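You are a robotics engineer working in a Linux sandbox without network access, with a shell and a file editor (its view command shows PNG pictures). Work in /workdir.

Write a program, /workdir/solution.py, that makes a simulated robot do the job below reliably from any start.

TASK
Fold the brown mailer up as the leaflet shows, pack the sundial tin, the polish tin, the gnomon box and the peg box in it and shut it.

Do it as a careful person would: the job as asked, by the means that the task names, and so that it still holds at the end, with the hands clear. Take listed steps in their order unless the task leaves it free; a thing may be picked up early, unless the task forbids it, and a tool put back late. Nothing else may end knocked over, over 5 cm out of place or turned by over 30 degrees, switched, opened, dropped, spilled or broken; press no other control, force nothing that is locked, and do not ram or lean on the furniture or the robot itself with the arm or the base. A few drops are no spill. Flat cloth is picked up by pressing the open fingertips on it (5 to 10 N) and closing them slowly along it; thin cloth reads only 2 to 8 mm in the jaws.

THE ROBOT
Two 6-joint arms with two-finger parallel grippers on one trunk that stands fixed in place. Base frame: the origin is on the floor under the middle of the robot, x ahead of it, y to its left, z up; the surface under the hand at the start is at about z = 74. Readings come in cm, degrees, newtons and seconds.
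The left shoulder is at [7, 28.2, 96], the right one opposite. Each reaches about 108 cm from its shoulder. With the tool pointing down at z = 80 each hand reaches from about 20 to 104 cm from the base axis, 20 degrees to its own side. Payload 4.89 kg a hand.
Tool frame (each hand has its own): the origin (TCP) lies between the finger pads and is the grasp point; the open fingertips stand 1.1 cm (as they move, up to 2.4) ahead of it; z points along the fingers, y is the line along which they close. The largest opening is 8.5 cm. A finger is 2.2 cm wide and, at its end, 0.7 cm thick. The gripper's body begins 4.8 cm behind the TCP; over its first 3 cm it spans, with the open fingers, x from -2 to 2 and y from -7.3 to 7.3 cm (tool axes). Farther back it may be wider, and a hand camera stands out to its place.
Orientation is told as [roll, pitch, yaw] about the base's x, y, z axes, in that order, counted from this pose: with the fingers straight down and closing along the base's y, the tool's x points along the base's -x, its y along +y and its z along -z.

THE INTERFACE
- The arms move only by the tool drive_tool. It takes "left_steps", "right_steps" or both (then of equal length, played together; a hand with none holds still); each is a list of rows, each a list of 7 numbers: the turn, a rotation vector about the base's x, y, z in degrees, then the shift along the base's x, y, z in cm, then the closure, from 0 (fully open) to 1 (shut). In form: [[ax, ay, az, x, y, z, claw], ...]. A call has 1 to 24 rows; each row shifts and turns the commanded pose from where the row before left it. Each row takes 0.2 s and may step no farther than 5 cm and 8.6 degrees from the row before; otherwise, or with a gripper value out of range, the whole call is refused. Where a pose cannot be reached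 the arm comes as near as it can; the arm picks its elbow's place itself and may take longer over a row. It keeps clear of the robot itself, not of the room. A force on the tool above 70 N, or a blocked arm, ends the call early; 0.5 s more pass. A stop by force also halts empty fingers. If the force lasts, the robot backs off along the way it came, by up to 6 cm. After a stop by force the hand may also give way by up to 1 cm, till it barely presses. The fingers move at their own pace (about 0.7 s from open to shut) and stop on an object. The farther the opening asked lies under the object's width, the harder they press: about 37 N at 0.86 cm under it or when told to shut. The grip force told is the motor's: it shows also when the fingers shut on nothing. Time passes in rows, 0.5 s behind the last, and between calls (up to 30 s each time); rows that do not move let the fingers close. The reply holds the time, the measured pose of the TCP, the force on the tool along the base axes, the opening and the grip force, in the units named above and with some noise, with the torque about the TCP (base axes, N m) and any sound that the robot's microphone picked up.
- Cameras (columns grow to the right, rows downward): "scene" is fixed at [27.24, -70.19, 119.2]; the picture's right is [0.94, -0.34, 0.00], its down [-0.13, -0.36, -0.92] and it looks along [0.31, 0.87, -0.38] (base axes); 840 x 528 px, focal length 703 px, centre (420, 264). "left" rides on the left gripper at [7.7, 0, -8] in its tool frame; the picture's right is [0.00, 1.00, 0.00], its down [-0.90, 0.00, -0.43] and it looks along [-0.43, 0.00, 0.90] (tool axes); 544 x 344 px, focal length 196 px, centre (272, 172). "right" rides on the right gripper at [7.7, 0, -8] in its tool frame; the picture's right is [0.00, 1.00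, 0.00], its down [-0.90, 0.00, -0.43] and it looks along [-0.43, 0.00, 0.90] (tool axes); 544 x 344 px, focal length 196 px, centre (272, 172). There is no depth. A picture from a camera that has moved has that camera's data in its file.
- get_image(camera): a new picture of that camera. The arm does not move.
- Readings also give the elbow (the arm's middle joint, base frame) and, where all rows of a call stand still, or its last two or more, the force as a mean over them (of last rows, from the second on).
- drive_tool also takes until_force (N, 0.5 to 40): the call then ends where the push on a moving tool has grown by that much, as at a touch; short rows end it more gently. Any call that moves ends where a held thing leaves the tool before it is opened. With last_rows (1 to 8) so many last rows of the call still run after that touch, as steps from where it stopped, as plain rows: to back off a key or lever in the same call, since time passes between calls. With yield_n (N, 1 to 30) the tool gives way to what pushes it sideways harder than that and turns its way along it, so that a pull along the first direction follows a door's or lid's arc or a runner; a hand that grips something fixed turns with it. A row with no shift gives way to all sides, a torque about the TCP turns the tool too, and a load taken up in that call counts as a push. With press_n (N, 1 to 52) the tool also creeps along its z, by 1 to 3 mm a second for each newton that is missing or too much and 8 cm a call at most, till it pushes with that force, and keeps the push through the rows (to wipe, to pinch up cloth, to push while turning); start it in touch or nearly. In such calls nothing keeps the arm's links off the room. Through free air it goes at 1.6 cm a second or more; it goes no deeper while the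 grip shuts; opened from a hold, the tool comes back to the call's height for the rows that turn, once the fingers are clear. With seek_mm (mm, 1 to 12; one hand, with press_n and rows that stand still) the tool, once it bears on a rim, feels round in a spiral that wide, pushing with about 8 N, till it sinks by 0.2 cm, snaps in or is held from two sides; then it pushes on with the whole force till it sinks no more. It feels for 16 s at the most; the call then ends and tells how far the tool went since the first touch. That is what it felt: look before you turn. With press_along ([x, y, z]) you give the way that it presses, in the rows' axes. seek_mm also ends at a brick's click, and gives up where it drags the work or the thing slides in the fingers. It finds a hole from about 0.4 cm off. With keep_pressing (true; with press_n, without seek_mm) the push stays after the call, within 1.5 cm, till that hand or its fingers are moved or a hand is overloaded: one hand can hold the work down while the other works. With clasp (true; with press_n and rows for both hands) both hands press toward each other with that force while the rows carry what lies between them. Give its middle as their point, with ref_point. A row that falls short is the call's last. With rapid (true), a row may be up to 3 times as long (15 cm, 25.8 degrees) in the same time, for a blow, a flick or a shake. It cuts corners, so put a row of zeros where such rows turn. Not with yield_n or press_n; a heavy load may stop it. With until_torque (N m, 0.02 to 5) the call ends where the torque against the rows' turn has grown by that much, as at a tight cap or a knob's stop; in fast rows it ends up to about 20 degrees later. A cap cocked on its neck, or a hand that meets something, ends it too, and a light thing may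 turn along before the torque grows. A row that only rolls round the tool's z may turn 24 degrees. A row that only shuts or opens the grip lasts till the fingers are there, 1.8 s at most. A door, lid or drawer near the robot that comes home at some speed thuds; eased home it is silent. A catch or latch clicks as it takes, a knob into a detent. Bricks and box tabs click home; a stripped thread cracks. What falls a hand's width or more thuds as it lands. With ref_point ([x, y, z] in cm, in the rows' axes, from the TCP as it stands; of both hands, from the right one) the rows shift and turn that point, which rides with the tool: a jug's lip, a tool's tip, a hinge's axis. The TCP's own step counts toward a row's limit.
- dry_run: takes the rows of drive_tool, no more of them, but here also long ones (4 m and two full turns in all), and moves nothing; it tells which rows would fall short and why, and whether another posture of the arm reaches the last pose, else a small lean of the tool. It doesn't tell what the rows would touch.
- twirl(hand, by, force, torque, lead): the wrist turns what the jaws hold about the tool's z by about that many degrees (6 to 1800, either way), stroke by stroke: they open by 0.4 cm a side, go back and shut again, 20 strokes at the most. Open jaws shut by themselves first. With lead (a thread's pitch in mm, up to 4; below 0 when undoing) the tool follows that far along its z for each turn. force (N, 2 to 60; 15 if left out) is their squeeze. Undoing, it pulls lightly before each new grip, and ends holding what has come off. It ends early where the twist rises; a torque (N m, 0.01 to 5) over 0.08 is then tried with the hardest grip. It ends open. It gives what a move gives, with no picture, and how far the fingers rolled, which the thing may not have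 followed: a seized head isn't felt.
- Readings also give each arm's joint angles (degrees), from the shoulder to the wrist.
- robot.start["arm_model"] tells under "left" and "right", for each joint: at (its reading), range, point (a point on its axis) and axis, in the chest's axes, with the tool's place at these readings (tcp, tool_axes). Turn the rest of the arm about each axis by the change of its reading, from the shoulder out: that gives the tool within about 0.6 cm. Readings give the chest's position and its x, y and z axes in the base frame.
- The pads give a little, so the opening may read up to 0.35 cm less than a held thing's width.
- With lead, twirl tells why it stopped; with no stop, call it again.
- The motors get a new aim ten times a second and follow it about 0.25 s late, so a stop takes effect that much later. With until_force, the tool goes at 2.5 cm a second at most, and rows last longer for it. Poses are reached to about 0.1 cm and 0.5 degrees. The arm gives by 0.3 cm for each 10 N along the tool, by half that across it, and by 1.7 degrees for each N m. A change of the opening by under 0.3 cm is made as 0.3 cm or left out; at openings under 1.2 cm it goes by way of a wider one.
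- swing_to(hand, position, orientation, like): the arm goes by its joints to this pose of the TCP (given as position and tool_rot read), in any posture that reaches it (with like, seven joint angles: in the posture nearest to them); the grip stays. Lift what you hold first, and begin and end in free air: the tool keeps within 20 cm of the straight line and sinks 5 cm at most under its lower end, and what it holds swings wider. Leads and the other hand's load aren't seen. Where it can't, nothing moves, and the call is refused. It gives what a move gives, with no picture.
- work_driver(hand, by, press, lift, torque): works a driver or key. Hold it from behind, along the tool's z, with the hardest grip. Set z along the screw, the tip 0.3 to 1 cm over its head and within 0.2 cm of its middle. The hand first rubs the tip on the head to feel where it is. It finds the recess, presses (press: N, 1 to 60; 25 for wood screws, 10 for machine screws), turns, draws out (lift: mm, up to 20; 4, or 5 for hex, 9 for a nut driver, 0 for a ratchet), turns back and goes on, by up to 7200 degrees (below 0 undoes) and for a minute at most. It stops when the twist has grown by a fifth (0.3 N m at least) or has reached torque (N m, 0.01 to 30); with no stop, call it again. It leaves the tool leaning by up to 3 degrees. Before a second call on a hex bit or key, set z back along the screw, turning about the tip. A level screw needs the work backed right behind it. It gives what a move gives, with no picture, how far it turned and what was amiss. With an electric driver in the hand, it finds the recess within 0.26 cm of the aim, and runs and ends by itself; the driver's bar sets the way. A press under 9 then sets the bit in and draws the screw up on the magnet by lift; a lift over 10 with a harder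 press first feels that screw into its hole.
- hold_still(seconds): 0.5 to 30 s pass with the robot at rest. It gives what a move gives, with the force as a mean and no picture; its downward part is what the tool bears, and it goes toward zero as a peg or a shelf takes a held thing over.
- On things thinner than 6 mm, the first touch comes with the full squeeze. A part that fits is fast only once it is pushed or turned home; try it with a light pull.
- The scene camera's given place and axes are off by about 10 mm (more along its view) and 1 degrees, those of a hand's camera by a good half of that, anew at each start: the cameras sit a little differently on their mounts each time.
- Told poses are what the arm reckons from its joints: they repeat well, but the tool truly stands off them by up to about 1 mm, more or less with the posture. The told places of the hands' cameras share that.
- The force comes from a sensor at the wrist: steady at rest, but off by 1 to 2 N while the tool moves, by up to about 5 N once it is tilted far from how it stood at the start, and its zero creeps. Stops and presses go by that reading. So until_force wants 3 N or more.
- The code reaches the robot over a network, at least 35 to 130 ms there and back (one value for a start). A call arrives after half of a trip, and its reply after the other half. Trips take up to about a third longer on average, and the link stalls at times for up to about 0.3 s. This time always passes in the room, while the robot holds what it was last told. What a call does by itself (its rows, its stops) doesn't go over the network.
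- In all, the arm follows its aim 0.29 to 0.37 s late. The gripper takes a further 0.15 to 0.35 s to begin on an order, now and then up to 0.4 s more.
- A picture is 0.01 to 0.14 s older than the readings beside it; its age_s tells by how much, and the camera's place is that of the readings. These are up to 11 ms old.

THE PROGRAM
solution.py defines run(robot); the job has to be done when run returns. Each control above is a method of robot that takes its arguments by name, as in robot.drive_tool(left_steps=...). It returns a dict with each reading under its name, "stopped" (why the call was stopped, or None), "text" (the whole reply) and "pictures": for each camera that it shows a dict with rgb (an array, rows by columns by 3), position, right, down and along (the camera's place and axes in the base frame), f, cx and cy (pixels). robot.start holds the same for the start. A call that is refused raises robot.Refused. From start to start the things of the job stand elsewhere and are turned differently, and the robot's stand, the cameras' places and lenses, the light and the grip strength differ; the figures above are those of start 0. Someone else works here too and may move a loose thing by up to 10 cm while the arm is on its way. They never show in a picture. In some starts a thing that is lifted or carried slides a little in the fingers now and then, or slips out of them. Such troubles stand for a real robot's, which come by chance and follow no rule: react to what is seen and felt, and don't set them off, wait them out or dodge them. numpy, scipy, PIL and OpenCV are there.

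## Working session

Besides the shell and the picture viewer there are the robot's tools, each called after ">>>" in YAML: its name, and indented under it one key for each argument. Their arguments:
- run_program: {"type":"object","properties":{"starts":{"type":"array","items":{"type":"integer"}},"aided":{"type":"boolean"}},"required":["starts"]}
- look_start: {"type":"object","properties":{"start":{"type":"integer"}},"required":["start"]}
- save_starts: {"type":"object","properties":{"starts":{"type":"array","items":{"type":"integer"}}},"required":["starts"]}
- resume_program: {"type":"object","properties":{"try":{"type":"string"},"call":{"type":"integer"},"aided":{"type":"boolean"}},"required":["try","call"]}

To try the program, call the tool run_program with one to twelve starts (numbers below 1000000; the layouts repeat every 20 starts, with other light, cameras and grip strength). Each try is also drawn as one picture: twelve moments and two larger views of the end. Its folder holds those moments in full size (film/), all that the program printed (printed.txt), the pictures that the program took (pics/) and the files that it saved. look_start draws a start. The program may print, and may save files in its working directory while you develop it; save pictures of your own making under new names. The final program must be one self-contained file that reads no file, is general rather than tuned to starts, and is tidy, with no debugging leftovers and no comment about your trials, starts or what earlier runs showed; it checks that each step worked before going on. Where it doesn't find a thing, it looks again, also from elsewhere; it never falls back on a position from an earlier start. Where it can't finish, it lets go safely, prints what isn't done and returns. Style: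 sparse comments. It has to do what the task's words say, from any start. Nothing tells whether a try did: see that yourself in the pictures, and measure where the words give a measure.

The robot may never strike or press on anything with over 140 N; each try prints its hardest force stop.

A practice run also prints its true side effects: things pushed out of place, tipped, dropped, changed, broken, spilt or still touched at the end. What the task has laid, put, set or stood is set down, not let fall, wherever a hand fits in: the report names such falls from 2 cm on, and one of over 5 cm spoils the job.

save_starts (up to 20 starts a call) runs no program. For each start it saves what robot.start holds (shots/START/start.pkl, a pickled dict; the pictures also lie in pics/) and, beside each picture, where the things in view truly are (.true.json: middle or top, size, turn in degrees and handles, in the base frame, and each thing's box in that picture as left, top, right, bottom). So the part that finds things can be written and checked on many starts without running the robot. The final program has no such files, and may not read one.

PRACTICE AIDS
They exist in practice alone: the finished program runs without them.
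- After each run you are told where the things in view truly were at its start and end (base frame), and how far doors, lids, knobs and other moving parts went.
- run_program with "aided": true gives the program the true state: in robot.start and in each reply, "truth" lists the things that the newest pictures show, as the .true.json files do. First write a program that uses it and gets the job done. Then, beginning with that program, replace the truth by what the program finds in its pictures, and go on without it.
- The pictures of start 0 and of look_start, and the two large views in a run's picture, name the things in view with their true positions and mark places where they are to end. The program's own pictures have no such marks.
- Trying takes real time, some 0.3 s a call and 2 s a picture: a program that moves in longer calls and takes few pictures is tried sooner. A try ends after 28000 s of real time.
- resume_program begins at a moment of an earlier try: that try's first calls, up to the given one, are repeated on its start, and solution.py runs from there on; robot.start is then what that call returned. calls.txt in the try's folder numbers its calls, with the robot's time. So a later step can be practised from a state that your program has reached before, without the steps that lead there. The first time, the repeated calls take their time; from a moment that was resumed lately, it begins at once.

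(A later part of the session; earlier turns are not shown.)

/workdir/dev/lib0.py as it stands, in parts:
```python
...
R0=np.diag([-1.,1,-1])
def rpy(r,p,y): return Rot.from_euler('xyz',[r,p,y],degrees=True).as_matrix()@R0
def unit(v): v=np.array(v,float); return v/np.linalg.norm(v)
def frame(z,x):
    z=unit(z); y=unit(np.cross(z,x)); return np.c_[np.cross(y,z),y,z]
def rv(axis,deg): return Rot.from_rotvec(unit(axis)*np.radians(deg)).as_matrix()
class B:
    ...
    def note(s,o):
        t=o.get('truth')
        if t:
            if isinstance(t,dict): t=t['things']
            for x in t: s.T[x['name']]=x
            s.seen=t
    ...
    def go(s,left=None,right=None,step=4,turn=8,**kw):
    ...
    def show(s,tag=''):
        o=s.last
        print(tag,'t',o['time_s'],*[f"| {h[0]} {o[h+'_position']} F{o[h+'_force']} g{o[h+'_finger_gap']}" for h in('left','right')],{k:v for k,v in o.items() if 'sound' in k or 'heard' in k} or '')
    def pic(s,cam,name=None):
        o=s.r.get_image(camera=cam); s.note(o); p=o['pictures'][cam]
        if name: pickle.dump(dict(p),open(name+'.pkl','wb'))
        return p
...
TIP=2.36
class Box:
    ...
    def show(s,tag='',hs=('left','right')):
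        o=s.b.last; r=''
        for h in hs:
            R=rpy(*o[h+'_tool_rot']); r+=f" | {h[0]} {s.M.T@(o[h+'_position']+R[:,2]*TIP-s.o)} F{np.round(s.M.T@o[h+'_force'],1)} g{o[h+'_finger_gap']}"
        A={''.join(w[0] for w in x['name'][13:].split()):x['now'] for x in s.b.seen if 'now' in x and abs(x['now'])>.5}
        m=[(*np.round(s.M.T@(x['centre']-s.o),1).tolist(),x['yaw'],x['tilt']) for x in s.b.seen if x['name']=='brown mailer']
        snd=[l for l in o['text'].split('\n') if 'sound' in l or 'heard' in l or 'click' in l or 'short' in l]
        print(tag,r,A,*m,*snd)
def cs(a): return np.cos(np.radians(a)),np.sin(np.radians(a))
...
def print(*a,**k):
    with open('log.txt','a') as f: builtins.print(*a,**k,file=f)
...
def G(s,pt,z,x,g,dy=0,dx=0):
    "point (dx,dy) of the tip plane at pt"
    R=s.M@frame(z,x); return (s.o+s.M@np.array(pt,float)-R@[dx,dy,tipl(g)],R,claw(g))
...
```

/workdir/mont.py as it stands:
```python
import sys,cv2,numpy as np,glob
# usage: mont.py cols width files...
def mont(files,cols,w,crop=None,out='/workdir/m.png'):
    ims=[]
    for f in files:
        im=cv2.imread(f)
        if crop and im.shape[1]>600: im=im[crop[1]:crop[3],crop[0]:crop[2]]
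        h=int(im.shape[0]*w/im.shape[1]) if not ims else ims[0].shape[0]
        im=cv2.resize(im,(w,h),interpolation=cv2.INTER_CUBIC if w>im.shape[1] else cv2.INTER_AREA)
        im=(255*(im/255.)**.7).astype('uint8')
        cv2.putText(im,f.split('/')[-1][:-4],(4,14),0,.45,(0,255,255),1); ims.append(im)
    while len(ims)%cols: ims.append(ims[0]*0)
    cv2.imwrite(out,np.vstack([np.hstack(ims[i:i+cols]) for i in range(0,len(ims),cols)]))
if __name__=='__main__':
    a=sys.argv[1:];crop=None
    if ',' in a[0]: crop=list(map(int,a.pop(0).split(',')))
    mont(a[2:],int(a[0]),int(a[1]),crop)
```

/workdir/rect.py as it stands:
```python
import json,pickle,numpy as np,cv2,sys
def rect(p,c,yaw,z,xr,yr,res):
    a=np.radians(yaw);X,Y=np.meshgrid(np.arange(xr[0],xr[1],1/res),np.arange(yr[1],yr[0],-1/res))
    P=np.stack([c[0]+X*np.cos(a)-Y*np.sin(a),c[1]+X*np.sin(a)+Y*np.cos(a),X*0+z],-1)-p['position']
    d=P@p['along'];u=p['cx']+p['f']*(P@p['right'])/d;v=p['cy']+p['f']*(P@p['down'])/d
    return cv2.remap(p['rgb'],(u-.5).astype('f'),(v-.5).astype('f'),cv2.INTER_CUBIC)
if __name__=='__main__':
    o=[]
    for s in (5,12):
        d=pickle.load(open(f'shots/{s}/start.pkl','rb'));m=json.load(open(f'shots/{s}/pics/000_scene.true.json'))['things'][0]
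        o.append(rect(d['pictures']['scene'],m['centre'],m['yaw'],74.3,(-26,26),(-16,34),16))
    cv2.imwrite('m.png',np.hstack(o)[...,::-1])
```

>>> run_program:
  starts: [18]
  aided: true

```text
start 18: the program ran to its end; ended at 22 s after 18 calls; force stops 0; side effects: order box is still touched; picture: runs/010_start18/film.png
truly, at the start (base frame, cm): brown mailer middle [55.9, -6.7, 74.1], turned -89.0 degrees; sundial tin middle [54.3, -35.0, 74.9], turned -158.0 degrees; brown mailer inside top [56.3, -6.7, 74.3], turned -89.0 degrees; polish tin middle [67.1, -25.7, 74.9], turned 157.0 degrees; gnomon box middle [55.2, 33.8, 74.8], turned 89.0 degrees; peg box middle [59.8, 22.7, 74.8], turned -44.0 degrees; brown mailer right wall top middle [56.1, -22.2, 74.1], turned to 0.0 degrees (shut 90.0, open 0.0); brown mailer right outer wall middle [56.1, -19.0, 74.1], turned to -0.0 degrees (shut 90.0, open 0.0); brown mailer right front ear middle [47.4, -18.4, 74.1], turned to -0.0 degrees (shut 90.0, open 0.0); brown mailer right inner wall middle [56.1, -25.4, 74.1], turned to 0.0 degrees (shut 90.0, open 0.0); brown mailer right back ear middle [64.7, -18.2, 74.1], turned to 0.0 degrees (shut 90.0, open 0.0); brown mailer front wall middle [47.1, -6.8, 74.1], turned to 0.0 degrees (shut 90.0, open 0.0); brown mailer left inner wall middle [55.7, 11.9, 74.1], turned to 0.0 degrees (shut 90.0, open 0.0); brown mailer back wall middle [64.7, -6.6, 74.1], turned to -0.0 degrees (shut 90.0, open 0.0); brown mailer left wall top middle [55.7, 8.8, 74.1], turned to 0.0 degrees (shut 90.0, open 0.0); brown mailer left back ear middle [64.4, 5.0, 74.1], turned to 0.0 degrees (shut 90.0, open 0.0)
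truly, at the end (base frame, cm): brown mailer middle [56.1, -6.7, 74.1], turned -89.0 degrees; sundial tin middle [54.3, -35.0, 74.9], turned -158.0 degrees; brown mailer inside top [56.5, -6.7, 74.3], turned -89.0 degrees; polish tin middle [67.1, -25.7, 74.9], turned 157.0 degrees; gnomon box middle [55.2, 33.8, 74.8], turned 89.0 degrees; peg box middle [59.8, 22.7, 74.8], turned -44.0 degrees; brown mailer front wall middle [47.4, -6.9, 74.2], turned to 0.0 degrees (shut 90.0, open 0.0); brown mailer left outer wall middle [55.9, 5.6, 74.2], turned to 0.0 degrees (shut 90.0, open 0.0); brown mailer left wall top middle [55.8, 8.8, 74.2], turned to -0.0 degrees (shut 90.0, open 0.0); brown mailer right front ear middle [47.7, -18.5, 74.2], turned to 0.0 degrees (shut 90.0, open 0.0); brown mailer back wall middle [65.0, -6.5, 74.1], turned to -0.0 degrees (shut 90.0, open 0.0); brown mailer left front ear middle [47.2, 4.7, 74.2], turned to 0.0 degrees (shut 90.0, open 0.0); brown mailer left back ear middle [64.6, 5.1, 74.2], turned to 0.0 degrees (shut 90.0, open 0.0); brown mailer right outer wall middle [56.4, -18.9, 74.1], turned to -0.0 degrees (shut 90.0, open 0.0); brown mailer left inner wall middle [55.7, 12.0, 74.2], turned to -0.0 degrees (shut 90.0, open 0.0); brown mailer right wall top middle [56.5, -22.2, 74.1], turned to 0.0 degrees (shut 90.0, open 0.0)
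truly, parts that move: brown mailer right wall top turns from 90 (shut) to 0 (open) degrees: 0 at the start, 0 to 0 on the way, 0 at the end; brown mailer right outer wall turns from 90 (shut) to 0 (open) degrees: -0 at the start, -0 to -0 on the way, -0 at the end; brown mailer right front ear turns from 90 (shut) to 0 (open) degrees: -0 at the start, -0 to -0 on the way, 0 at the end; brown mailer right inner wall turns from 90 (shut) to 0 (open) degrees: 0 at the start, 0 to 0 on the way, 0 at the end; brown mailer right back ear turns from 90 (shut) to 0 (open) degrees: 0 at the start, 0 to 0 on the way, 0 at the end; brown mailer front wall turns from 90 (shut) to 0 (open) degrees: 0 at the start, 0 to 7.7 on the way, 0 at the end; brown mailer left inner wall turns from 90 (shut) to 0 (open) degrees: 0 at the start, 0 to 0 on the way, -0 at the end; brown mailer back wall turns from 90 (shut) to 0 (open) degrees: -0 at the start, -0 to -0 on the way, -0 at the end
```

```bash
cd /workdir; ./G
```

```text
 | l [-4.76 0.01 0.13] F[0.7 -2.2 20.3] g6.17 | r [2.96 -9.27 -0.25] F[0.8 1.1 2. ] g6.04 {} (0.0, 0.0, 0.1, -89.0, 0)
-11.70 | l [-4.76 0. 0.13] F[0.5 -2.3 20.3] g6.17 | r [2.94 -8.76 -0.25] F[0.1 -1.2 2.1] g6.08 {} (0.0, 0.0, 0.1, -89.0, 0)
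-11.60 | l [-4.76 0. 0.13] F[0.7 -2.1 20.2] g6.17 | r [2.98 -8.67 -0.27] F[0.7 -3.4 2.2] g6.08 {} (0.0, 0.0, 0.1, -89.0, 0)
-11.50 | l [-4.76 0. 0.13] F[0.5 -2.4 20.3] g6.17 | r [2.98 -8.66 -0.27] F[0.7 -4.9 2.5] g6.11 {} (0.0, 0.0, 0.1, -89.0, 0)
-11.40 | l [-4.78 0.05 0.13] F[-1. -3.4 20.4] g6.17 | r [2.98 -8.57 -0.27] F[2.4 -6.2 3.3] g6.11 {} (0.0, 0.1, 0.1, -89.0, 0)
-11.30 | l [-4.78 0.09 0.12] F[-0.8 -2. 20.1] g6.17 | r [3. -8.49 -0.28] F[0.5 -7.3 3.2] g6.11 {} (0.0, 0.1, 0.1, -89.0, 0)
-11.20 | l [-4.78 0.09 0.11] F[-0.9 -1.8 19.9] g6.17 | r [3. -8.49 -0.28] F[2.4 -8.3 3.6] g6.17 {} (0.0, 0.1, 0.1, -89.0, 0)
2 | l [-4.79 0.12 0.11] F[-1.3 -1.7 19.7] g6.17 | r [2.99 -8.43 -0.15] F[2.1 -6. -1. ] g6.11 {fw: 1.1} (0.0, 0.2, 0.1, -89.0, 0)
5 | l [-4.79 0.12 0.11] F[-1.2 -1.5 19.5] g6.17 | r [2.99 -8.37 0.05] F[2.5 -6.1 -1.3] g6.11 {fw: 3.1} (0.0, 0.2, 0.1, -89.0, 0)
10 | l [-4.79 0.12 0.11] F[-1.2 -1.4 19.5] g6.17 | r [3.02 -8.32 0.53] F[1.7 -5.9 -3.3] g6.11 {fw: 7.7} (0.0, 0.2, 0.1, -89.0, 0)
15 | l [-4.79 0.13 0.11] F[-1.1 -1.8 19.9] g6.17 | r [2.97 -8.01 1.16] F[0.2 -0. -0.1] g6.04 {} (0.0, 0.2, 0.1, -89.0, 0)
20 | l [-4.79 0.13 0.11] F[-1. -1.7 19.9] g6.17 | r [2.97 -7.8 1.62] F[0.3 0.1 -0.9] g6.04 {} (0.0, 0.2, 0.1, -89.0, 0)
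30 | l [-4.79 0.12 0.11] F[-0.9 -1.7 19.7] g6.17 | r [2.98 -7.47 2.42] F[-0.1 -0.6 -0.6] g6.04 {} (0.0, 0.2, 0.1, -89.0, 0)
40 | l [-4.79 0.12 0.11] F[-0.8 -1.8 19.9] g6.17 | r [3. -6.9 3.01] F[0.8 -0. -0.6] g6.04 {} (0.0, 0.2, 0.1, -89.0, 0)
50 | l [-4.79 0.12 0.11] F[-1. -1.9 20. ] g6.17 | r [2.99 -6.23 3.26] F[0.2 0.3 -1. ] g6.04 {} (0.0, 0.2, 0.1, -89.0, 0)
60 | l [-4.78 0.12 0.11] F[-1.3 -1.9 19.7] g6.17 | r [3.03 -5.5 3.38] F[-0. -0.2 -0.3] g6.04 {} (0.0, 0.2, 0.1, -89.0, 0)
```

```bash
cd /workdir/dev; cat >> lib0.py <<'E'
def upd(s):
    S={x['name'][13:]:x for x in s.b.seen if x['name'].startswith('brown')}
    m=S.get('') or s.b.T['brown mailer']; ys=[m['yaw']]
    for n,off in(('front wall',180),('back wall',0),('lid',0),('tuck flap',0),('left outer wall',90),('right outer wall',-90),('left inner wall',90),('right inner wall',-90)):
        if n in S:
            a=np.degrees(np.arctan2(S[n]['axis'][1],S[n]['axis'][0]))-off; ys=[m['yaw'],m['yaw']+(a-m['yaw']+180)%360-180]; ys.append(ys[-1])
    s.o=np.array([m['centre'][0],m['centre'][1],74.]); s.M=rv([0,0,1],np.mean(ys))
Box.upd=upd
A=lambda *a: np.array(a,float)
EX,EY,EZ=np.eye(3)
def wait(b,t): b.last=b.r.hold_still(seconds=t); b.note(b.last)
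E
cat > st.py <<'E'
def hold(X,h,x,y,lean,press=.8,g=8):
    c,s=cs(lean); z=(0,-s,-c); xx=(0,-1,0); dx=-1.1*np.sign(lean)
    X.b.go(**{h:[X.G((x,y,9),z,xx,g,0,dx),X.G((x,y,.9),z,xx,g,0,dx)]},step=3)
    X.b.go(**{h:X.G((x,y,.3-press),z,xx,g,0,dx)},step=.2); X.show('hold')
def up(X,h,d=9): X.b.go(**{h:(X.b.p[h]+[0,0,d],None,None)},step=2)
def drag(X,h,d): X.b.go(**{h:(X.b.p[h]+X.M@np.array(d),None,None)},step=.8); X.show('drag'); X.upd()
def front(X):
    b=X.b; z=(0,.5,-.866); x=(0,-1,0); x0=2.6
    def at(a):
        c,s=cs(a); H=A(x0,-5.89,.15); u=A(0,-c,s); w=A(0,-s,-c)
        return X.G(H+5.8*u+.15*w+1.5*np.array(z) if a<60 else H+4.3*u+.15*w,z,x,0,0,-1.1)
    p,R,c=at(0); o=-2*X.M[:,1]
    b.go(right=[(p+o+[0,0,12],R,1),(p+o,R,1)])
    b.go(right=[at(a) for a in range(0,121,10)],step=.4); X.show('front')
    wait(b,8); X.show()
    b.go(right=[at(a) for a in range(110,40,-10)],step=.4); X.show('rest')
    b.go(right=(b.p['right']+o+[0,0,10],None,None))
def lidlift(X):
    b=X.b; G=X.G; c,s=cs(5); z=(0,-s,-c); g=6; xr=(1,0,0); x0=-1
    sg=np.sign(frame(z,xr)[1,1]); T=lambda y,h:G((x0,y,h),z,xr,g,sg*g/2)
    b.go(right=[G((22,0,14),z,xr,g),G((18,24,14),z,xr,g),T(29,8),T(29,.7)])
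    b.go(right=T(29,-.07),step=.12); X.show('down')
    f0=(X.M.T@b.last['right_force'])[1]
    for y in np.arange(28.5,27.,-.1):
        b.go(right=T(y,-.07)); X.show(f'{y:.2f}',['right'])
        if (X.M.T@b.last['right_force'])[1]-f0>5.5: break
    r=y-5.89
    for a in (2,5,8,11,14,17,20,15,10,7,4):
        c,s=cs(a); b.go(right=T(5.89+r*c,r*s),step=.3); X.show(a,['right'])
    b.go(right=T(29.5,r*s),step=.3); X.show(a,['right'])
E
cat > t2.py <<'E'
def run(robot):
    b=B(robot); X=Box(b)
    b.go(right=([45,-30,100],R0,1))
    hold(X,'left',-2,4,15,.5); drag(X,'left',(0,-10,0))
    b.go(left=(b.p['left']-[0,0,.35],None,None),step=.2); X.upd()
    front(X); b.go(right=X.G((22,-10,14),(0,0,-1),(0,-1,0),0))
    up(X,'left'); X.upd(); hold(X,'left',-4,-3.5,-15); X.upd()
    lidlift(X); b.pic('scene')
E
cat lib0.py st.py t2.py > ../solution.py
```

```text
(no output)
```

>>> run_program:
  starts: [18]
  aided: true

```text
start 18: the program ran to its end; ended at 78 s after 37 calls; force stops 0; side effects: order box is still touched; picture: runs/011_start18/film.png
truly, at the start (base frame, cm): brown mailer middle [55.9, -6.7, 74.1], turned -89.0 degrees; sundial tin middle [54.3, -35.0, 74.9], turned -158.0 degrees; brown mailer inside top [56.3, -6.7, 74.3], turned -89.0 degrees; polish tin middle [67.1, -25.7, 74.9], turned 157.0 degrees; gnomon box middle [55.2, 33.8, 74.8], turned 89.0 degrees; peg box middle [59.8, 22.7, 74.8], turned -44.0 degrees; brown mailer right wall top middle [56.1, -22.2, 74.1], turned to 0.0 degrees (shut 90.0, open 0.0); brown mailer right outer wall middle [56.1, -19.0, 74.1], turned to -0.0 degrees (shut 90.0, open 0.0); brown mailer right front ear middle [47.4, -18.4, 74.1], turned to -0.0 degrees (shut 90.0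, open 0.0); brown mailer right inner wall middle [56.1, -25.4, 74.1], turned to 0.0 degrees (shut 90.0, open 0.0); brown mailer right back ear middle [64.7, -18.2, 74.1], turned to 0.0 degrees (shut 90.0, open 0.0); brown mailer front wall middle [47.1, -6.8, 74.1], turned to 0.0 degrees (shut 90.0, open 0.0); brown mailer left inner wall middle [55.7, 11.9, 74.1], turned to 0.0 degrees (shut 90.0, open 0.0); brown mailer back wall middle [64.7, -6.6, 74.1], turned to -0.0 degrees (shut 90.0, open 0.0); brown mailer left wall top middle [55.7, 8.8, 74.1], turned to 0.0 degrees (shut 90.0, open 0.0); brown mailer left back ear middle [64.4, 5.0, 74.1], turned to 0.0 degrees (shut 90.0, open 0.0)
truly, at the end (base frame, cm): brown mailer middle [47.1, -7.0, 74.1], turned -87.0 degrees; polish tin middle [67.1, -25.7, 74.9], turned 157.0 degrees; gnomon box middle [55.2, 33.8, 74.8], turned 89.0 degrees; peg box middle [59.8, 22.7, 74.8], turned -44.0 degrees; brown mailer tuck flap middle [72.8, -5.8, 74.2], turned to 1.3 degrees (shut 90.0, open 0.0); brown mailer front wall middle [40.1, -7.3, 76.8], turned to 67.7 degrees (shut 90.0, open 0.0); brown mailer left front ear middle [39.6, 4.3, 76.7], turned to 0.0 degrees (shut 90.0, open 0.0); brown mailer left outer wall middle [46.5, 5.2, 74.2], turned to 0.7 degrees (shut 90.0, open 0.0); brown mailer lid middle [64.5, -6.2, 74.2], turned to 0.0 degrees (shut 90.0, open 0.0); brown mailer left wall top middle [46.4, 8.5, 74.2], turned to -0.0 degrees (shut 90.0, open 0.0); brown mailer back wall middle [55.9, -6.6, 74.1], turned to -0.0 degrees (shut 90.0, open 0.0); brown mailer left lid wing middle [64.2, 4.1, 74.2], turned to 0.0 degrees (shut 90.0, open 0.0); brown mailer left back ear middle [55.2, 5.0, 74.2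], turned to 0.0 degrees (shut 90.0, open 0.0); brown mailer right lid wing middle [65.1, -16.5, 74.2], turned to 0.0 degrees (shut 90.0, open 0.0); brown mailer left inner wall middle [46.2, 11.6, 74.3], turned to -0.0 degrees (shut 90.0, open 0.0); brown mailer right outer wall middle [47.7, -19.3, 74.2], turned to 0.6 degrees (shut 90.0, open 0.0)
truly, parts that move: brown mailer right wall top turns from 90 (shut) to 0 (open) degrees: 0 at the start, 0 to 0 on the way, 0 at the end; brown mailer right outer wall turns from 90 (shut) to 0 (open) degrees: -0 at the start, -0 to 0.7 on the way, 0.6 at the end; brown mailer right front ear turns from 90 (shut) to 0 (open) degrees: -0 at the start, -0 to -0 on the way, 0 at the end; brown mailer right inner wall turns from 90 (shut) to 0 (open) degrees: 0 at the start, 0 to 0 on the way, -0 at the end; brown mailer right back ear turns from 90 (shut) to 0 (open) degrees: 0 at the start, 0 to 0 on the way, 0 at the end; brown mailer front wall turns from 90 (shut) to 0 (open) degrees: 0 at the start, 0 to 116.1 on the way, 67.7 at the end; brown mailer left inner wall turns from 90 (shut) to 0 (open) degrees: 0 at the start, 0 to 0 on the way, -0 at the end; brown mailer back wall turns from 90 (shut) to 0 (open) degrees: -0 at the start, -0 to 10.5 on the way, -0 at the end
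```

```bash
cd /workdir; ./G
```

```text
hold | l [-1.97 2.63 -0.54] F[-0.5 -2.9 11. ] g8.12 | r [23.14 -11.22 23.6 ] F[-0.3 0.3 -1. ] {} (0.0, 0.0, 0.1, -89.0, 0)
drag | l [-1.92 -7.13 -0.74] F[1. 3.1 5.6] g8.21 | r [23.14 -11.19 23.59] F[-0.6 0.6 -0.9] {} (0.2, -8.7, 0.1, -88.0, 0)
front | l [-2.1 1.84 -0.84] F[0.7 4.3 13.1] g8.28 | r [2.57 -4.94 3.5 ] F[-0.5 -3.4 0.8] {fw: 115.8, low: 0.7, row: 0.7} (0.0, 0.2, 0.1, -87.0, 0)
 | l [-2.1 1.84 -0.85] F[0.4 4.3 13. ] g8.28 | r [2.57 -4.92 3.49] F[-0.6 -2.4 0.7] {fw: 116.1, low: 0.7, row: 0.7} (0.0, 0.2, 0.1, -87.0, 0)
rest | l [-2.1 1.84 -0.84] F[0.4 3.9 12.9] g8.28 | r [2.59 -9.92 2.55] F[0.6 0.7 -0.9] {fw: 67.7, low: 0.7, row: 0.7} (0.0, 0.2, 0.1, -87.0, 0)
STOP stopped in row 3 (left hand): the held thing left the tool; the commanded pose is now the measured one
hold | l [-3.93 -2.13 -0.6 ] F[-1.6 -0.8 18.3] g8.15 | r [21.79 -10.29 13.9 ] F[-0.8 -0.3 -0.3] {fw: 67.7, low: 0.7, row: 0.6} (0.0, 0.0, 0.1, -87.0, 0)
down | l [-3.9 -2.13 -0.59] F[-2.5 -2.6 17.3] g8.15 | r [-0.96 25.95 -0.24] F[-1.5 -0. 1.9] g6.01 {fw: 67.7, low: 0.7} (0.0, 0.0, 0.1, -87.0, 0)
28.50 | r [-0.96 25.51 -0.26] F[-0.2 1.8 0.8] g6.04 {fw: 67.7, low: 0.7} (0.0, 0.0, 0.1, -87.0, 0)
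28.40 | r [-0.95 25.42 -0.27] F[-1.7 1.7 1.7] g6.04 {fw: 67.7, low: 0.7} (0.0, 0.0, 0.1, -87.0, 0)
28.30 | r [-0.91 25.35 -0.28] F[-1. 1.8 1.8] g6.04 {fw: 67.7, low: 0.7} (0.0, 0.0, 0.1, -87.0, 0)
28.20 | r [-0.91 25.27 -0.25] F[-0.2 2.8 2. ] g6.04 {fw: 67.7, low: 0.7} (0.0, 0.0, 0.1, -87.0, 0)
28.10 | r [-0.92 25.24 -0.26] F[0.4 5.4 1.6] g6.08 {fw: 67.7, low: 0.7} (0.0, 0.0, 0.1, -87.0, 0)
28.00 | r [-0.91 25.22 -0.27] F[-0.7 8.1 0.3] g6.08 {fw: 67.7, low: 0.7} (0.0, 0.0, 0.1, -87.0, 0)
2 | r [-0.88 25.17 0.53] F[0.7 7.4 -0.3] g6.08 {fw: 67.7, l: 1.5, low: 0.7, bw: 0.9} (0.0, 0.0, 0.1, -87.0, 0)
5 | r [-0.87 25.07 1.68] F[0.1 6.6 -0.1] g6.08 {tf: 1.0, fw: 67.7, l: 3.4, low: 0.7, bw: 2.2} (0.0, 0.0, 0.1, -87.0, 0)
8 | r [-0.86 24.97 2.82] F[0.3 5.1 -0.5] g6.08 {tf: 1.5, fw: 67.7, l: 4.9, low: 0.7, bw: 4.0} (0.0, 0.0, 0.1, -87.0, 0)
11 | r [-0.87 24.71 4. ] F[1.3 6.8 0.5] g6.08 {tf: 2.4, fw: 67.7, l: 7.0, low: 0.7, bw: 5.3} (0.0, 0.0, 0.1, -87.0, 0)
14 | r [-0.87 24.48 5.12] F[1. 5.4 -0.1] g6.04 {tf: 2.7, fw: 67.7, low: 0.7, l: 8.1, bw: 7.3} (0.0, 0.0, 0.1, -87.0, 0)
17 | r [-0.9 24.16 6.21] F[0.1 4.6 -0.4] g6.08 {tf: 3.2, fw: 67.7, low: 0.7, l: 9.8, bw: 8.8} (0.0, 0.0, 0.1, -87.0, 0)
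20 | r [-0.93 23.77 7.3 ] F[-0.1 3.6 -0.5] g6.04 {tf: 3.7, fw: 67.7, low: 0.7, l: 11.3, bw: 10.5} (0.0, 0.0, 0.1, -87.0, 0)
15 | r [-0.94 24.34 5.52] F[-0.4 4.4 0.6] g6.08 {tf: 3.7, fw: 67.7, low: 0.7, l: 9.2, bw: 7.3} (0.0, 0.0, 0.1, -87.0, 0)
10 | r [-0.91 24.78 3.65] F[0.8 6. 0.4] g6.08 {tf: 3.7, fw: 67.7, l: 6.4, low: 0.7, bw: 4.4} (0.0, 0.0, 0.1, -87.0, 0)
7 | r [-0.9 24.96 2.46] F[0.2 7. 0.5] g6.08 {tf: 3.7, fw: 67.7, l: 5.0, low: 0.7, bw: 2.4} (0.0, 0.0, 0.1, -87.0, 0)
4 | r [-0.91 25.08 1.29] F[0.5 6.8 0.2] g6.08 {tf: 3.7, fw: 67.7, l: 3.0, low: 0.7, bw: 0.9} (0.0, 0.0, 0.1, -87.0, 0)
4 | r [-0.9 26.51 1.3 ] F[-0.6 0.3 -0.6] g6.01 {tf: 1.3, fw: 67.7, low: 0.7} (0.0, 0.0, 0.1, -87.0, 0)
```

```bash
cd /workdir/dev
python3 - <<'E'
s=open('st.py').read()
s=s[:s.index('def lidlift')].replace("press=.8,g=8","press=.8,g=5")
s+='''
def back(X):
    b=X.b; G=X.G; ye=-2.5; c,s=cs(30); z=(-c,0,-s); x=(0,0,1); xt=10.6
    c,s=cs(35); zl=(0,s,-c); xl=(0,-1,0)
    def saw(a):
        c,s=cs(a); return G((-3,ye-7.5*c-.3*s,-7.5*s+.3*c),zl,xl,5,0,1.1)
    b.go(left=saw(-15),right=G((16,16,8),z,x,0))
    b.go(left=[saw(0),saw(8),saw(17)],right=G((16,16,1.6),z,x,0),step=.6); X.show('saw')
    b.go(right=G((xt+.5,16,1.6),z,x,0),step=1); b.pic('scene')
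    b.go(left=[saw(8),saw(0),saw(-20)],step=.5); X.show('let')
    hold(X,'left',1,0,-35); X.upd()
    def at(a):
        c,s=cs(a); r=np.interp(a,[20,90],[10.5,8.7]); return G((xt,5.89+r*c+1.3*s,.15+r*s-1.3*c),z,x,0)
    for a in (25,40,60,80,100,110,120):
        b.go(right=at(a),step=.6); X.show(a)
    b.pic('scene'); wait(b,8); X.show()
    b.go(right=[at(a) for a in range(110,40,-10)],step=.8); X.show('rest')
    b.go(right=(b.p['right']+X.M@[8,0,0],None,None))
'''
s=s.replace("dx=-1.1*np.sign(lean)","dx=-1.1*np.sign(lean)")
open('st.py','w').write(s)
E
cat > t2.py <<'E'
def run(robot):
    b=B(robot); X=Box(b)
    b.go(right=X.G((24,8,14),(-.866,0,-.5),(0,0,1),0))
    hold(X,'left',0,4,15,.5); drag(X,'left',(0,-14,0)); drag(X,'left',(0,40.4-X.o[0],0)); up(X,'left',4)
    back(X); up(X,'left',4); X.upd()
    b.go(right=X.G((22,-10,14),(0,0,-1),(0,-1,0),0))
    hold(X,'left',-2,3.5,15); X.upd()
    front(X); b.pic('scene')
E
cat lib0.py st.py t2.py > ../solution.py
```

```text
(no output)
```

>>> run_program:
  starts: [18]
  aided: true

```text
start 18: the program ran to its end; ended at 88 s after 35 calls; force stops 0; side effects: none; picture: runs/012_start18/film.png
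truly, at the start (base frame, cm): brown mailer middle [55.9, -6.7, 74.1], turned -89.0 degrees; sundial tin middle [54.3, -35.0, 74.9], turned -158.0 degrees; brown mailer inside top [56.3, -6.7, 74.3], turned -89.0 degrees; polish tin middle [67.1, -25.7, 74.9], turned 157.0 degrees; gnomon box middle [55.2, 33.8, 74.8], turned 89.0 degrees; peg box middle [59.8, 22.7, 74.8], turned -44.0 degrees; brown mailer right wall top middle [56.1, -22.2, 74.1], turned to 0.0 degrees (shut 90.0, open 0.0); brown mailer right outer wall middle [56.1, -19.0, 74.1], turned to -0.0 degrees (shut 90.0, open 0.0); brown mailer right front ear middle [47.4, -18.4, 74.1], turned to -0.0 degrees (shut 90.0, open 0.0); brown mailer right inner wall middle [56.1, -25.4, 74.1], turned to 0.0 degrees (shut 90.0, open 0.0); brown mailer right back ear middle [64.7, -18.2, 74.1], turned to 0.0 degrees (shut 90.0, open 0.0); brown mailer front wall middle [47.1, -6.8, 74.1], turned to 0.0 degrees (shut 90.0, open 0.0); brown mailer left inner wall middle [55.7, 11.9, 74.1], turned to 0.0 degrees (shut 90.0, open 0.0); brown mailer back wall middle [64.7, -6.6, 74.1], turned to -0.0 degrees (shut 90.0, open 0.0); brown mailer left wall top middle [55.7, 8.8, 74.1], turned to 0.0 degrees (shut 90.0, open 0.0); brown mailer left back ear middle [64.4, 5.0, 74.1], turned to 0.0 degrees (shut 90.0, open 0.0)
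truly, at the end (base frame, cm): brown mailer middle [40.5, -7.1, 74.2], turned -89.0 degrees; sundial tin middle [54.3, -35.0, 74.9], turned -158.0 degrees; brown mailer inside top [40.9, -7.1, 74.3], turned -89.0 degrees; polish tin middle [67.1, -25.7, 74.9], turned 157.0 degrees; gnomon box middle [55.2, 33.8, 74.8], turned 89.0 degrees; peg box middle [59.8, 22.7, 74.8], turned -44.0 degrees; brown mailer back wall middle [49.3, -7.0, 74.2], turned to 0.0 degrees (shut 90.0, open 0.0); brown mailer left outer wall middle [40.4, 5.2, 74.2], turned to 0.0 degrees (shut 90.0, open 0.0); brown mailer left back ear middle [49.0, 4.6, 74.2], turned to 0.1 degrees (shut 90.0, open 0.0); brown mailer front wall middle [31.7, -7.2, 74.2], turned to 0.0 degrees (shut 90.0, open 0.0); brown mailer left wall top middle [40.3, 8.4, 74.2], turned to -0.0 degrees (shut 90.0, open 0.0); brown mailer right outer wall middle [40.6, -19.3, 74.2], turned to 0.0 degrees (shut 90.0, open 0.0); brown mailer right back ear middle [49.3, -18.6, 74.2], turned to 0.0 degrees (shut 90.0, open 0.0); brown mailer lid middle [57.9, -6.9, 74.2], turned to -0.0 degrees (shut 90.0, open 0.0); brown mailer left front ear middle [31.7, 4.4, 74.2], turned to 0.0 degrees (shut 90.0, open 0.0); brown mailer left inner wall middle [40.3, 11.6, 74.2], turned to -0.0 degrees (shut 90.0, open 0.0)
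truly, parts that move: brown mailer right wall top turns from 90 (shut) to 0 (open) degrees: 0 at the start, 0 to 0 on the way, -0 at the end; brown mailer right outer wall turns from 90 (shut) to 0 (open) degrees: -0 at the start, -0 to -0 on the way, 0 at the end; brown mailer right front ear turns from 90 (shut) to 0 (open) degrees: -0 at the start, -0 to -0 on the way, 0 at the end; brown mailer right inner wall turns from 90 (shut) to 0 (open) degrees: 0 at the start, 0 to 0 on the way, -0 at the end; brown mailer right back ear turns from 90 (shut) to 0 (open) degrees: 0 at the start, 0 to 0 on the way, 0 at the end; brown mailer front wall turns from 90 (shut) to 0 (open) degrees: 0 at the start, 0 to 0 on the way, 0 at the end; brown mailer left inner wall turns from 90 (shut) to 0 (open) degrees: 0 at the start, 0 to 0 on the way, -0 at the end; brown mailer back wall turns from 90 (shut) to 0 (open) degrees: -0 at the start, -0 to -0 on the way, 0 at the end
```

```bash
cd /workdir; ./G; python3 mont.py 200,100,700,480 3 500 $(ls $(./L)/pics/*scene.png | tail -n +2)
```

```text
hold | l [0.05 2.91 0.25] F[-1. -2.8 10.9] g5.08 | r [24.04 8.02 14.07] F[-2.8 -2. 1.3] {} (0.0, 0.0, 0.1, -89.0, 0)
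drag | l [0.04 -10.81 0.22] F[0.6 4.4 9.1] g5.12 | r [24.04 8.03 14.06] F[-2.8 -1.9 1.2] {} (0.1, -12.7, 0.1, -89.0, 0)
drag | l [-0.08 -0.96 0.23] F[-0. 4.2 10.6] g5.12 | r [23.9 20.74 14.06] F[-2.7 -2.3 1.7] {} (0.1, -2.6, 0.1, -89.0, 0)
saw | l [-2.99 -8.91 0.85] F[-1.3 -1.7 1.2] g4.99 | r [15.99 16.05 1.67] F[-2.4 -1.4 1.5] {} (-0.0, -0.1, 0.2, -89.0, 0) left hand out of reach, approached as far as the arm can: row 12 (row 12: the arm would meet the robots body; short by 0.5 cm and 0.0 degrees)
let | l [-3.07 -8.61 5.52] F[-1. -1.8 0.8] g4.99 | r [11.16 15.98 1.67] F[-2.3 -2.3 0.8] {} (-0.0, -0.1, 0.2, -89.0, 0)
hold | l [0.98 0.9 2.21] F[-0.7 -1.8 1.1] g4.99 | r [11.16 15.98 1.67] F[-2.5 -2.3 0.9] {} (-0.0, -0.1, 0.2, -89.0, 0)
25 | l [0.99 1. 2.23] F[-0.9 -2. 1.2] g4.99 | r [10.7 15.82 3.39] F[-3. -2.6 0.5] {} (0.0, 0.0, 0.2, -89.0, 0)
40 | l [1. 1.01 2.23] F[-0.8 -1.7 1. ] g4.99 | r [10.62 14.43 5.62] F[-2.9 -1.2 0.8] {} (0.0, 0.0, 0.2, -89.0, 0)
60 | l [1. 1.01 2.23] F[-0.7 -1.7 1.2] g4.99 | r [10.62 11.77 7.68] F[-3. -1.3 0.8] {} (0.0, 0.0, 0.2, -89.0, 0)
80 | l [0.99 1. 2.24] F[-0.8 -2. 1.4] g4.99 | r [10.62 8.75 8.75] F[-2.9 -1.4 1.7] {} (0.0, 0.0, 0.2, -89.0, 0)
100 | l [1. 1.01 2.23] F[-0.8 -1.7 1.2] g4.99 | r [10.67 5.7 8.83] F[-2.2 -1.4 1.1] {} (0.0, 0.0, 0.2, -89.0, 0)
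110 | l [1. 1. 2.23] F[-0.7 -1.7 1.3] g4.99 | r [10.73 4.21 8.72] F[-3.6 -2.2 1.2] {} (0.0, 0.0, 0.2, -89.0, 0)
120 | l [1. 1. 2.23] F[-0.8 -1.9 1.1] g4.99 | r [10.66 2.71 8.27] F[-2.4 -1.8 0.9] {} (0.0, 0.0, 0.2, -89.0, 0)
 | l [1. 1.01 2.23] F[-0.7 -1.9 1.2] g4.99 | r [10.65 2.73 8.27] F[-2.9 -2. 1. ] {} (0.0, 0.0, 0.2, -89.0, 0)
rest | l [0.99 1. 2.23] F[-0.7 -1.9 1.2] g4.99 | r [10.67 13.19 6.71] F[-2.5 -2. 1.6] {} (0.0, 0.0, 0.2, -89.0, 0)
hold | l [-2.03 2.1 1.82] F[0.8 0.2 0. ] g4.99 | r [22.17 -9.87 13.94] F[-0.6 0.9 -0.7] {} (0.0, 0.0, 0.2, -89.0, 0)
front | l [-2.04 2.1 1.82] F[0.5 0.5 -0.3] g4.99 | r [2.85 -4.74 6.47] F[-0.3 0.6 -1. ] {} (0.0, 0.0, 0.2, -89.0, 0)
 | l [-2.03 2.09 1.82] F[0.8 0.8 -0.2] g4.99 | r [2.84 -4.75 6.48] F[0.4 1. -1.2] {} (0.0, 0.0, 0.2, -89.0, 0)
rest | l [-2.03 2.09 1.82] F[0.8 0.4 -0.4] g4.99 | r [2.82 -9.82 5.71] F[0. 0.6 -0.9] {} (0.0, 0.0, 0.2, -89.0, 0)
```

View /workdir/m.png

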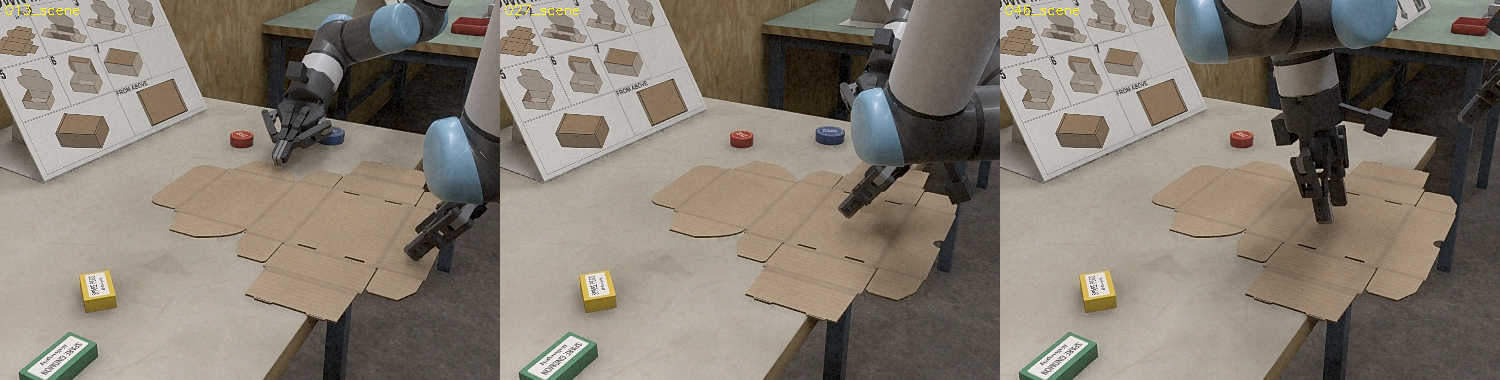

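```bash
cd /workdir; cat > /tmp/a.py <<'E'
import sys;sys.path.insert(0,'/workdir')
from rect import *
o=[]
for s in range(20):
    d=pickle.load(open(f'shots/{s}/start.pkl','rb'))
    im=np.ascontiguousarray(rect(d['pictures']['scene'],[0,0],-90,74,(-55,55),(10,110),3))
    for x in range(20,110,10): cv2.line(im,(155,int((110-x)*3)),(175,int((110-x)*3)),(255,0,0) if x!=50 else (0,255,0),1)
    cv2.putText(im,str(s),(5,20),0,.6,(255,255,0),2);o.append(im)
cv2.imwrite('m.png',np.vstack([np.hstack(o[i:i+5]) for i in range(0,20,5)])[...,::-1])
E
python3 /tmp/a.py; cd dev; cat > t2.py <<'E'
def run(robot):
    b=B(robot)
    b.go(right=([55,-50,105],R0,1),left=([55,5,90],R0,1))
    first=True
    for yaw,name in ((0,'cam front'),(-90,'cam out')):
      for lean,side in((0,0),(15,0),(30,0),(45,0),(0,30),(0,50),(20,30),(30,45)):
        res=[]
        for y in (-15,0,15):
            z=unit([np.tan(np.radians(lean)),-np.tan(np.radians(side)),-1]); R=frame(z,rpy(0,0,yaw)[:,0])
            p=A(55,y,73)-z*TIP
            rows=[[*Rot.from_matrix(R@R0.T).as_rotvec(degrees=True),*(p-b.p['left']),1]]+[[0,0,0,-2,0,0,1]]*22
            o=robot.dry_run(left_steps=[[float(v) for v in r] for r in rows])
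            if first: print(o); first=False
            import re
            m=re.search(r'row (\d+)',o['text']); res.append((55-2*(int(m.group(1))-1),o['text'][m.end():m.end()+50]) if m else None)
        print(name,lean,side,[r and r[0] for r in res],res[1] and res[1][1])
E
cat lib0.py t2.py > ../solution.py
```

```text
(no output)
```

View /workdir/m.png

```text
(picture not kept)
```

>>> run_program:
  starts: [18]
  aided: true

```text
start 18: the program ran to its end; ended at 4 s after 49 calls; force stops 0; side effects: none; picture: runs/013_start18/film.png
truly, at the start (base frame, cm): brown mailer middle [55.9, -6.7, 74.1], turned -89.0 degrees; sundial tin middle [54.3, -35.0, 74.9], turned -158.0 degrees; brown mailer inside top [56.3, -6.7, 74.3], turned -89.0 degrees; polish tin middle [67.1, -25.7, 74.9], turned 157.0 degrees; gnomon box middle [55.2, 33.8, 74.8], turned 89.0 degrees; peg box middle [59.8, 22.7, 74.8], turned -44.0 degrees; brown mailer right wall top middle [56.1, -22.2, 74.1], turned to 0.0 degrees (shut 90.0, open 0.0); brown mailer right outer wall middle [56.1, -19.0, 74.1], turned to -0.0 degrees (shut 90.0, open 0.0); brown mailer right front ear middle [47.4, -18.4, 74.1], turned to -0.0 degrees (shut 90.0, open 0.0); brown mailer right inner wall middle [56.1, -25.4, 74.1], turned to 0.0 degrees (shut 90.0, open 0.0); brown mailer right back ear middle [64.7, -18.2, 74.1], turned to 0.0 degrees (shut 90.0, open 0.0); brown mailer front wall middle [47.1, -6.8, 74.1], turned to 0.0 degrees (shut 90.0, open 0.0); brown mailer left inner wall middle [55.7, 11.9, 74.1], turned to 0.0 degrees (shut 90.0, open 0.0); brown mailer back wall middle [64.7, -6.6, 74.1], turned to -0.0 degrees (shut 90.0, open 0.0); brown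 mailer left wall top middle [55.7, 8.8, 74.1], turned to 0.0 degrees (shut 90.0, open 0.0); brown mailer left back ear middle [64.4, 5.0, 74.1], turned to 0.0 degrees (shut 90.0, open 0.0)
truly, at the end (base frame, cm): brown mailer middle [55.9, -6.7, 74.1], turned -89.0 degrees; sundial tin middle [54.3, -35.0, 74.9], turned -158.0 degrees; brown mailer inside top [56.3, -6.7, 74.3], turned -89.0 degrees; polish tin middle [67.1, -25.7, 74.9], turned 157.0 degrees; gnomon box middle [55.2, 33.8, 74.8], turned 89.0 degrees; peg box middle [59.8, 22.7, 74.8], turned -44.0 degrees; brown mailer left outer wall middle [55.7, 5.5, 74.1], turned to -0.0 degrees (shut 90.0, open 0.0); brown mailer left wall top middle [55.7, 8.8, 74.1], turned to 0.0 degrees (shut 90.0, open 0.0); brown mailer left inner wall middle [55.7, 11.9, 74.1], turned to 0.0 degrees (shut 90.0, open 0.0); brown mailer left front ear middle [47.1, 4.8, 74.1], turned to -0.0 degrees (shut 90.0, open 0.0); brown mailer left back ear middle [64.4, 5.0, 74.1], turned to 0.0 degrees (shut 90.0, open 0.0); brown mailer front wall middle [47.1, -6.8, 74.1], turned to 0.0 degrees (shut 90.0, open 0.0); brown mailer back wall middle [64.7, -6.6, 74.1], turned to -0.0 degrees (shut 90.0, open 0.0); brown mailer left lid wing middle [73.3, 3.8, 74.1], turned to 0.0 degrees (shut 90.0, open 0.0); brown mailer lid middle [73.3, -6.5, 74.1], turned to -0.0 degrees (shut 90.0, open 0.0); brown mailer right outer wall middle [56.1, -19.0, 74.1], turned to -0.0 degrees (shut 90.0, open 0.0)
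truly, parts that move: brown mailer right wall top turns from 90 (shut) to 0 (open) degrees: 0 at the start, 0 to 0 on the way, 0 at the end; brown mailer right outer wall turns from 90 (shut) to 0 (open) degrees: -0 at the start, -0 to -0 on the way, -0 at the end; brown mailer right front ear turns from 90 (shut) to 0 (open) degrees: -0 at the start, -0 to -0 on the way, -0 at the end; brown mailer right inner wall turns from 90 (shut) to 0 (open) degrees: 0 at the start, 0 to 0 on the way, 0 at the end; brown mailer right back ear turns from 90 (shut) to 0 (open) degrees: 0 at the start, 0 to 0 on the way, 0 at the end; brown mailer front wall turns from 90 (shut) to 0 (open) degrees: 0 at the start, 0 to 0 on the way, 0 at the end; brown mailer left inner wall turns from 90 (shut) to 0 (open) degrees: 0 at the start, 0 to 0 on the way, 0 at the end; brown mailer back wall turns from 90 (shut) to 0 (open) degrees: -0 at the start, -0 to -0 on the way, -0 at the end
```

```bash
cd /workdir; ./G | cut -c1-900
```

```text
{stopped: None, text: "left hand would fall short: row 20, 21, 22, 23 (row 20: the arm would meet the robots body; short by 1.1 cm and 0.0 degrees; no clear posture reaches the last pose from here)", left hand would fall short: "row 20, 21, 22, 23 (row 20: the arm would meet the robots body; short by 1.1 cm and 0.0 degrees; no clear posture reaches the last pose from here)", truth: [{name: brown mailer, centre: [55.9, -6.7, 74.1], size: [18.6, 11.8, 0.3], yaw: -89.0, tilt: 0, foot_top_z: [74.0, 74.3]}, {name: sundial tin, centre: [54.3, -35.0, 74.9], size: [5.2, 5.2, 1.8], yaw: -158.0, tilt: 0, foot_top_z: [74.0, 75.8]}, {name: brown mailer inside, top: [56.3, -6.7, 74.3], size: [14.2, 9.1], yaw: -89.0}, {name: polish tin, centre: [67.1, -25.7, 74.9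], size: [4.2, 4.2, 1.8], yaw: 157.0, tilt: 0, foot_top_z: [74.0, 75.8]}, {name: gnomon box, centre: [55.2, 33.8, 74.8], size: [6.8, 3.6, 1.7
cam front 0 0 [17, 17, 17] , 21, 22, 23 (row 20: the arm would meet the robot
cam front 15 0 [19, 19, 21] , 20, 21, 22, 23 (row 19: the arm would meet the r
cam front 30 0 [29, 29, 29] , 15, 16, 17, 18, 19, 20, 21, 22, 23 (row 14: the 
cam front 45 0 [31, 31, 43] , 14, 15, 16, 17, 18, 19, 20, 21, 22, 23 (row 13: 
cam front 0 30 [17, 17, 29] , 21, 22, 23 (row 20: the arm would meet the robot
cam front 0 50 [25, 25, 31] , 17, 18, 19, 20, 21, 22, 23 (row 16: the arm woul
cam front 20 30 [27, 27, 35] , 16, 17, 18, 19, 20, 21, 22, 23 (row 15: the arm 
cam front 30 45 [35, 37, 43] , 11, 12, 13, 14, 15, 16, 17, 18, 19, 20, 21, 22, 
cam out 0 0 [19, 19, 19] , 20, 21, 22, 23 (row 19: the arm would meet the r
cam out 15 0 [23, 23, 23] , 18, 19, 20, 21, 22, 23 (row 17: the arm would me
cam out 30 0 [25, 25, 25] , 17, 18, 19, 20, 21, 22, 23 (row 16: the arm woul
cam out 45 0 [27, 27, 43] , 16, 17, 18, 19, 20, 21, 22, 23 (row 15: the arm 
cam out 0 30 [21, 21, 29] , 19, 20, 21, 22, 23 (row 18: the arm would meet t
cam out 0 50 [25, 23, 31] , 18, 19, 20, 21, 22, 23 (row 17: the arm would me
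cam out 20 30 [23, 23, 35] , 18, 19, 20, 21, 22, 23 (row 17: the arm would me
cam out 30 45 [35, 37, 43] , 11, 12, 13, 14, 15, 16, 17, 18, 19, 20, 21, 22, 
```

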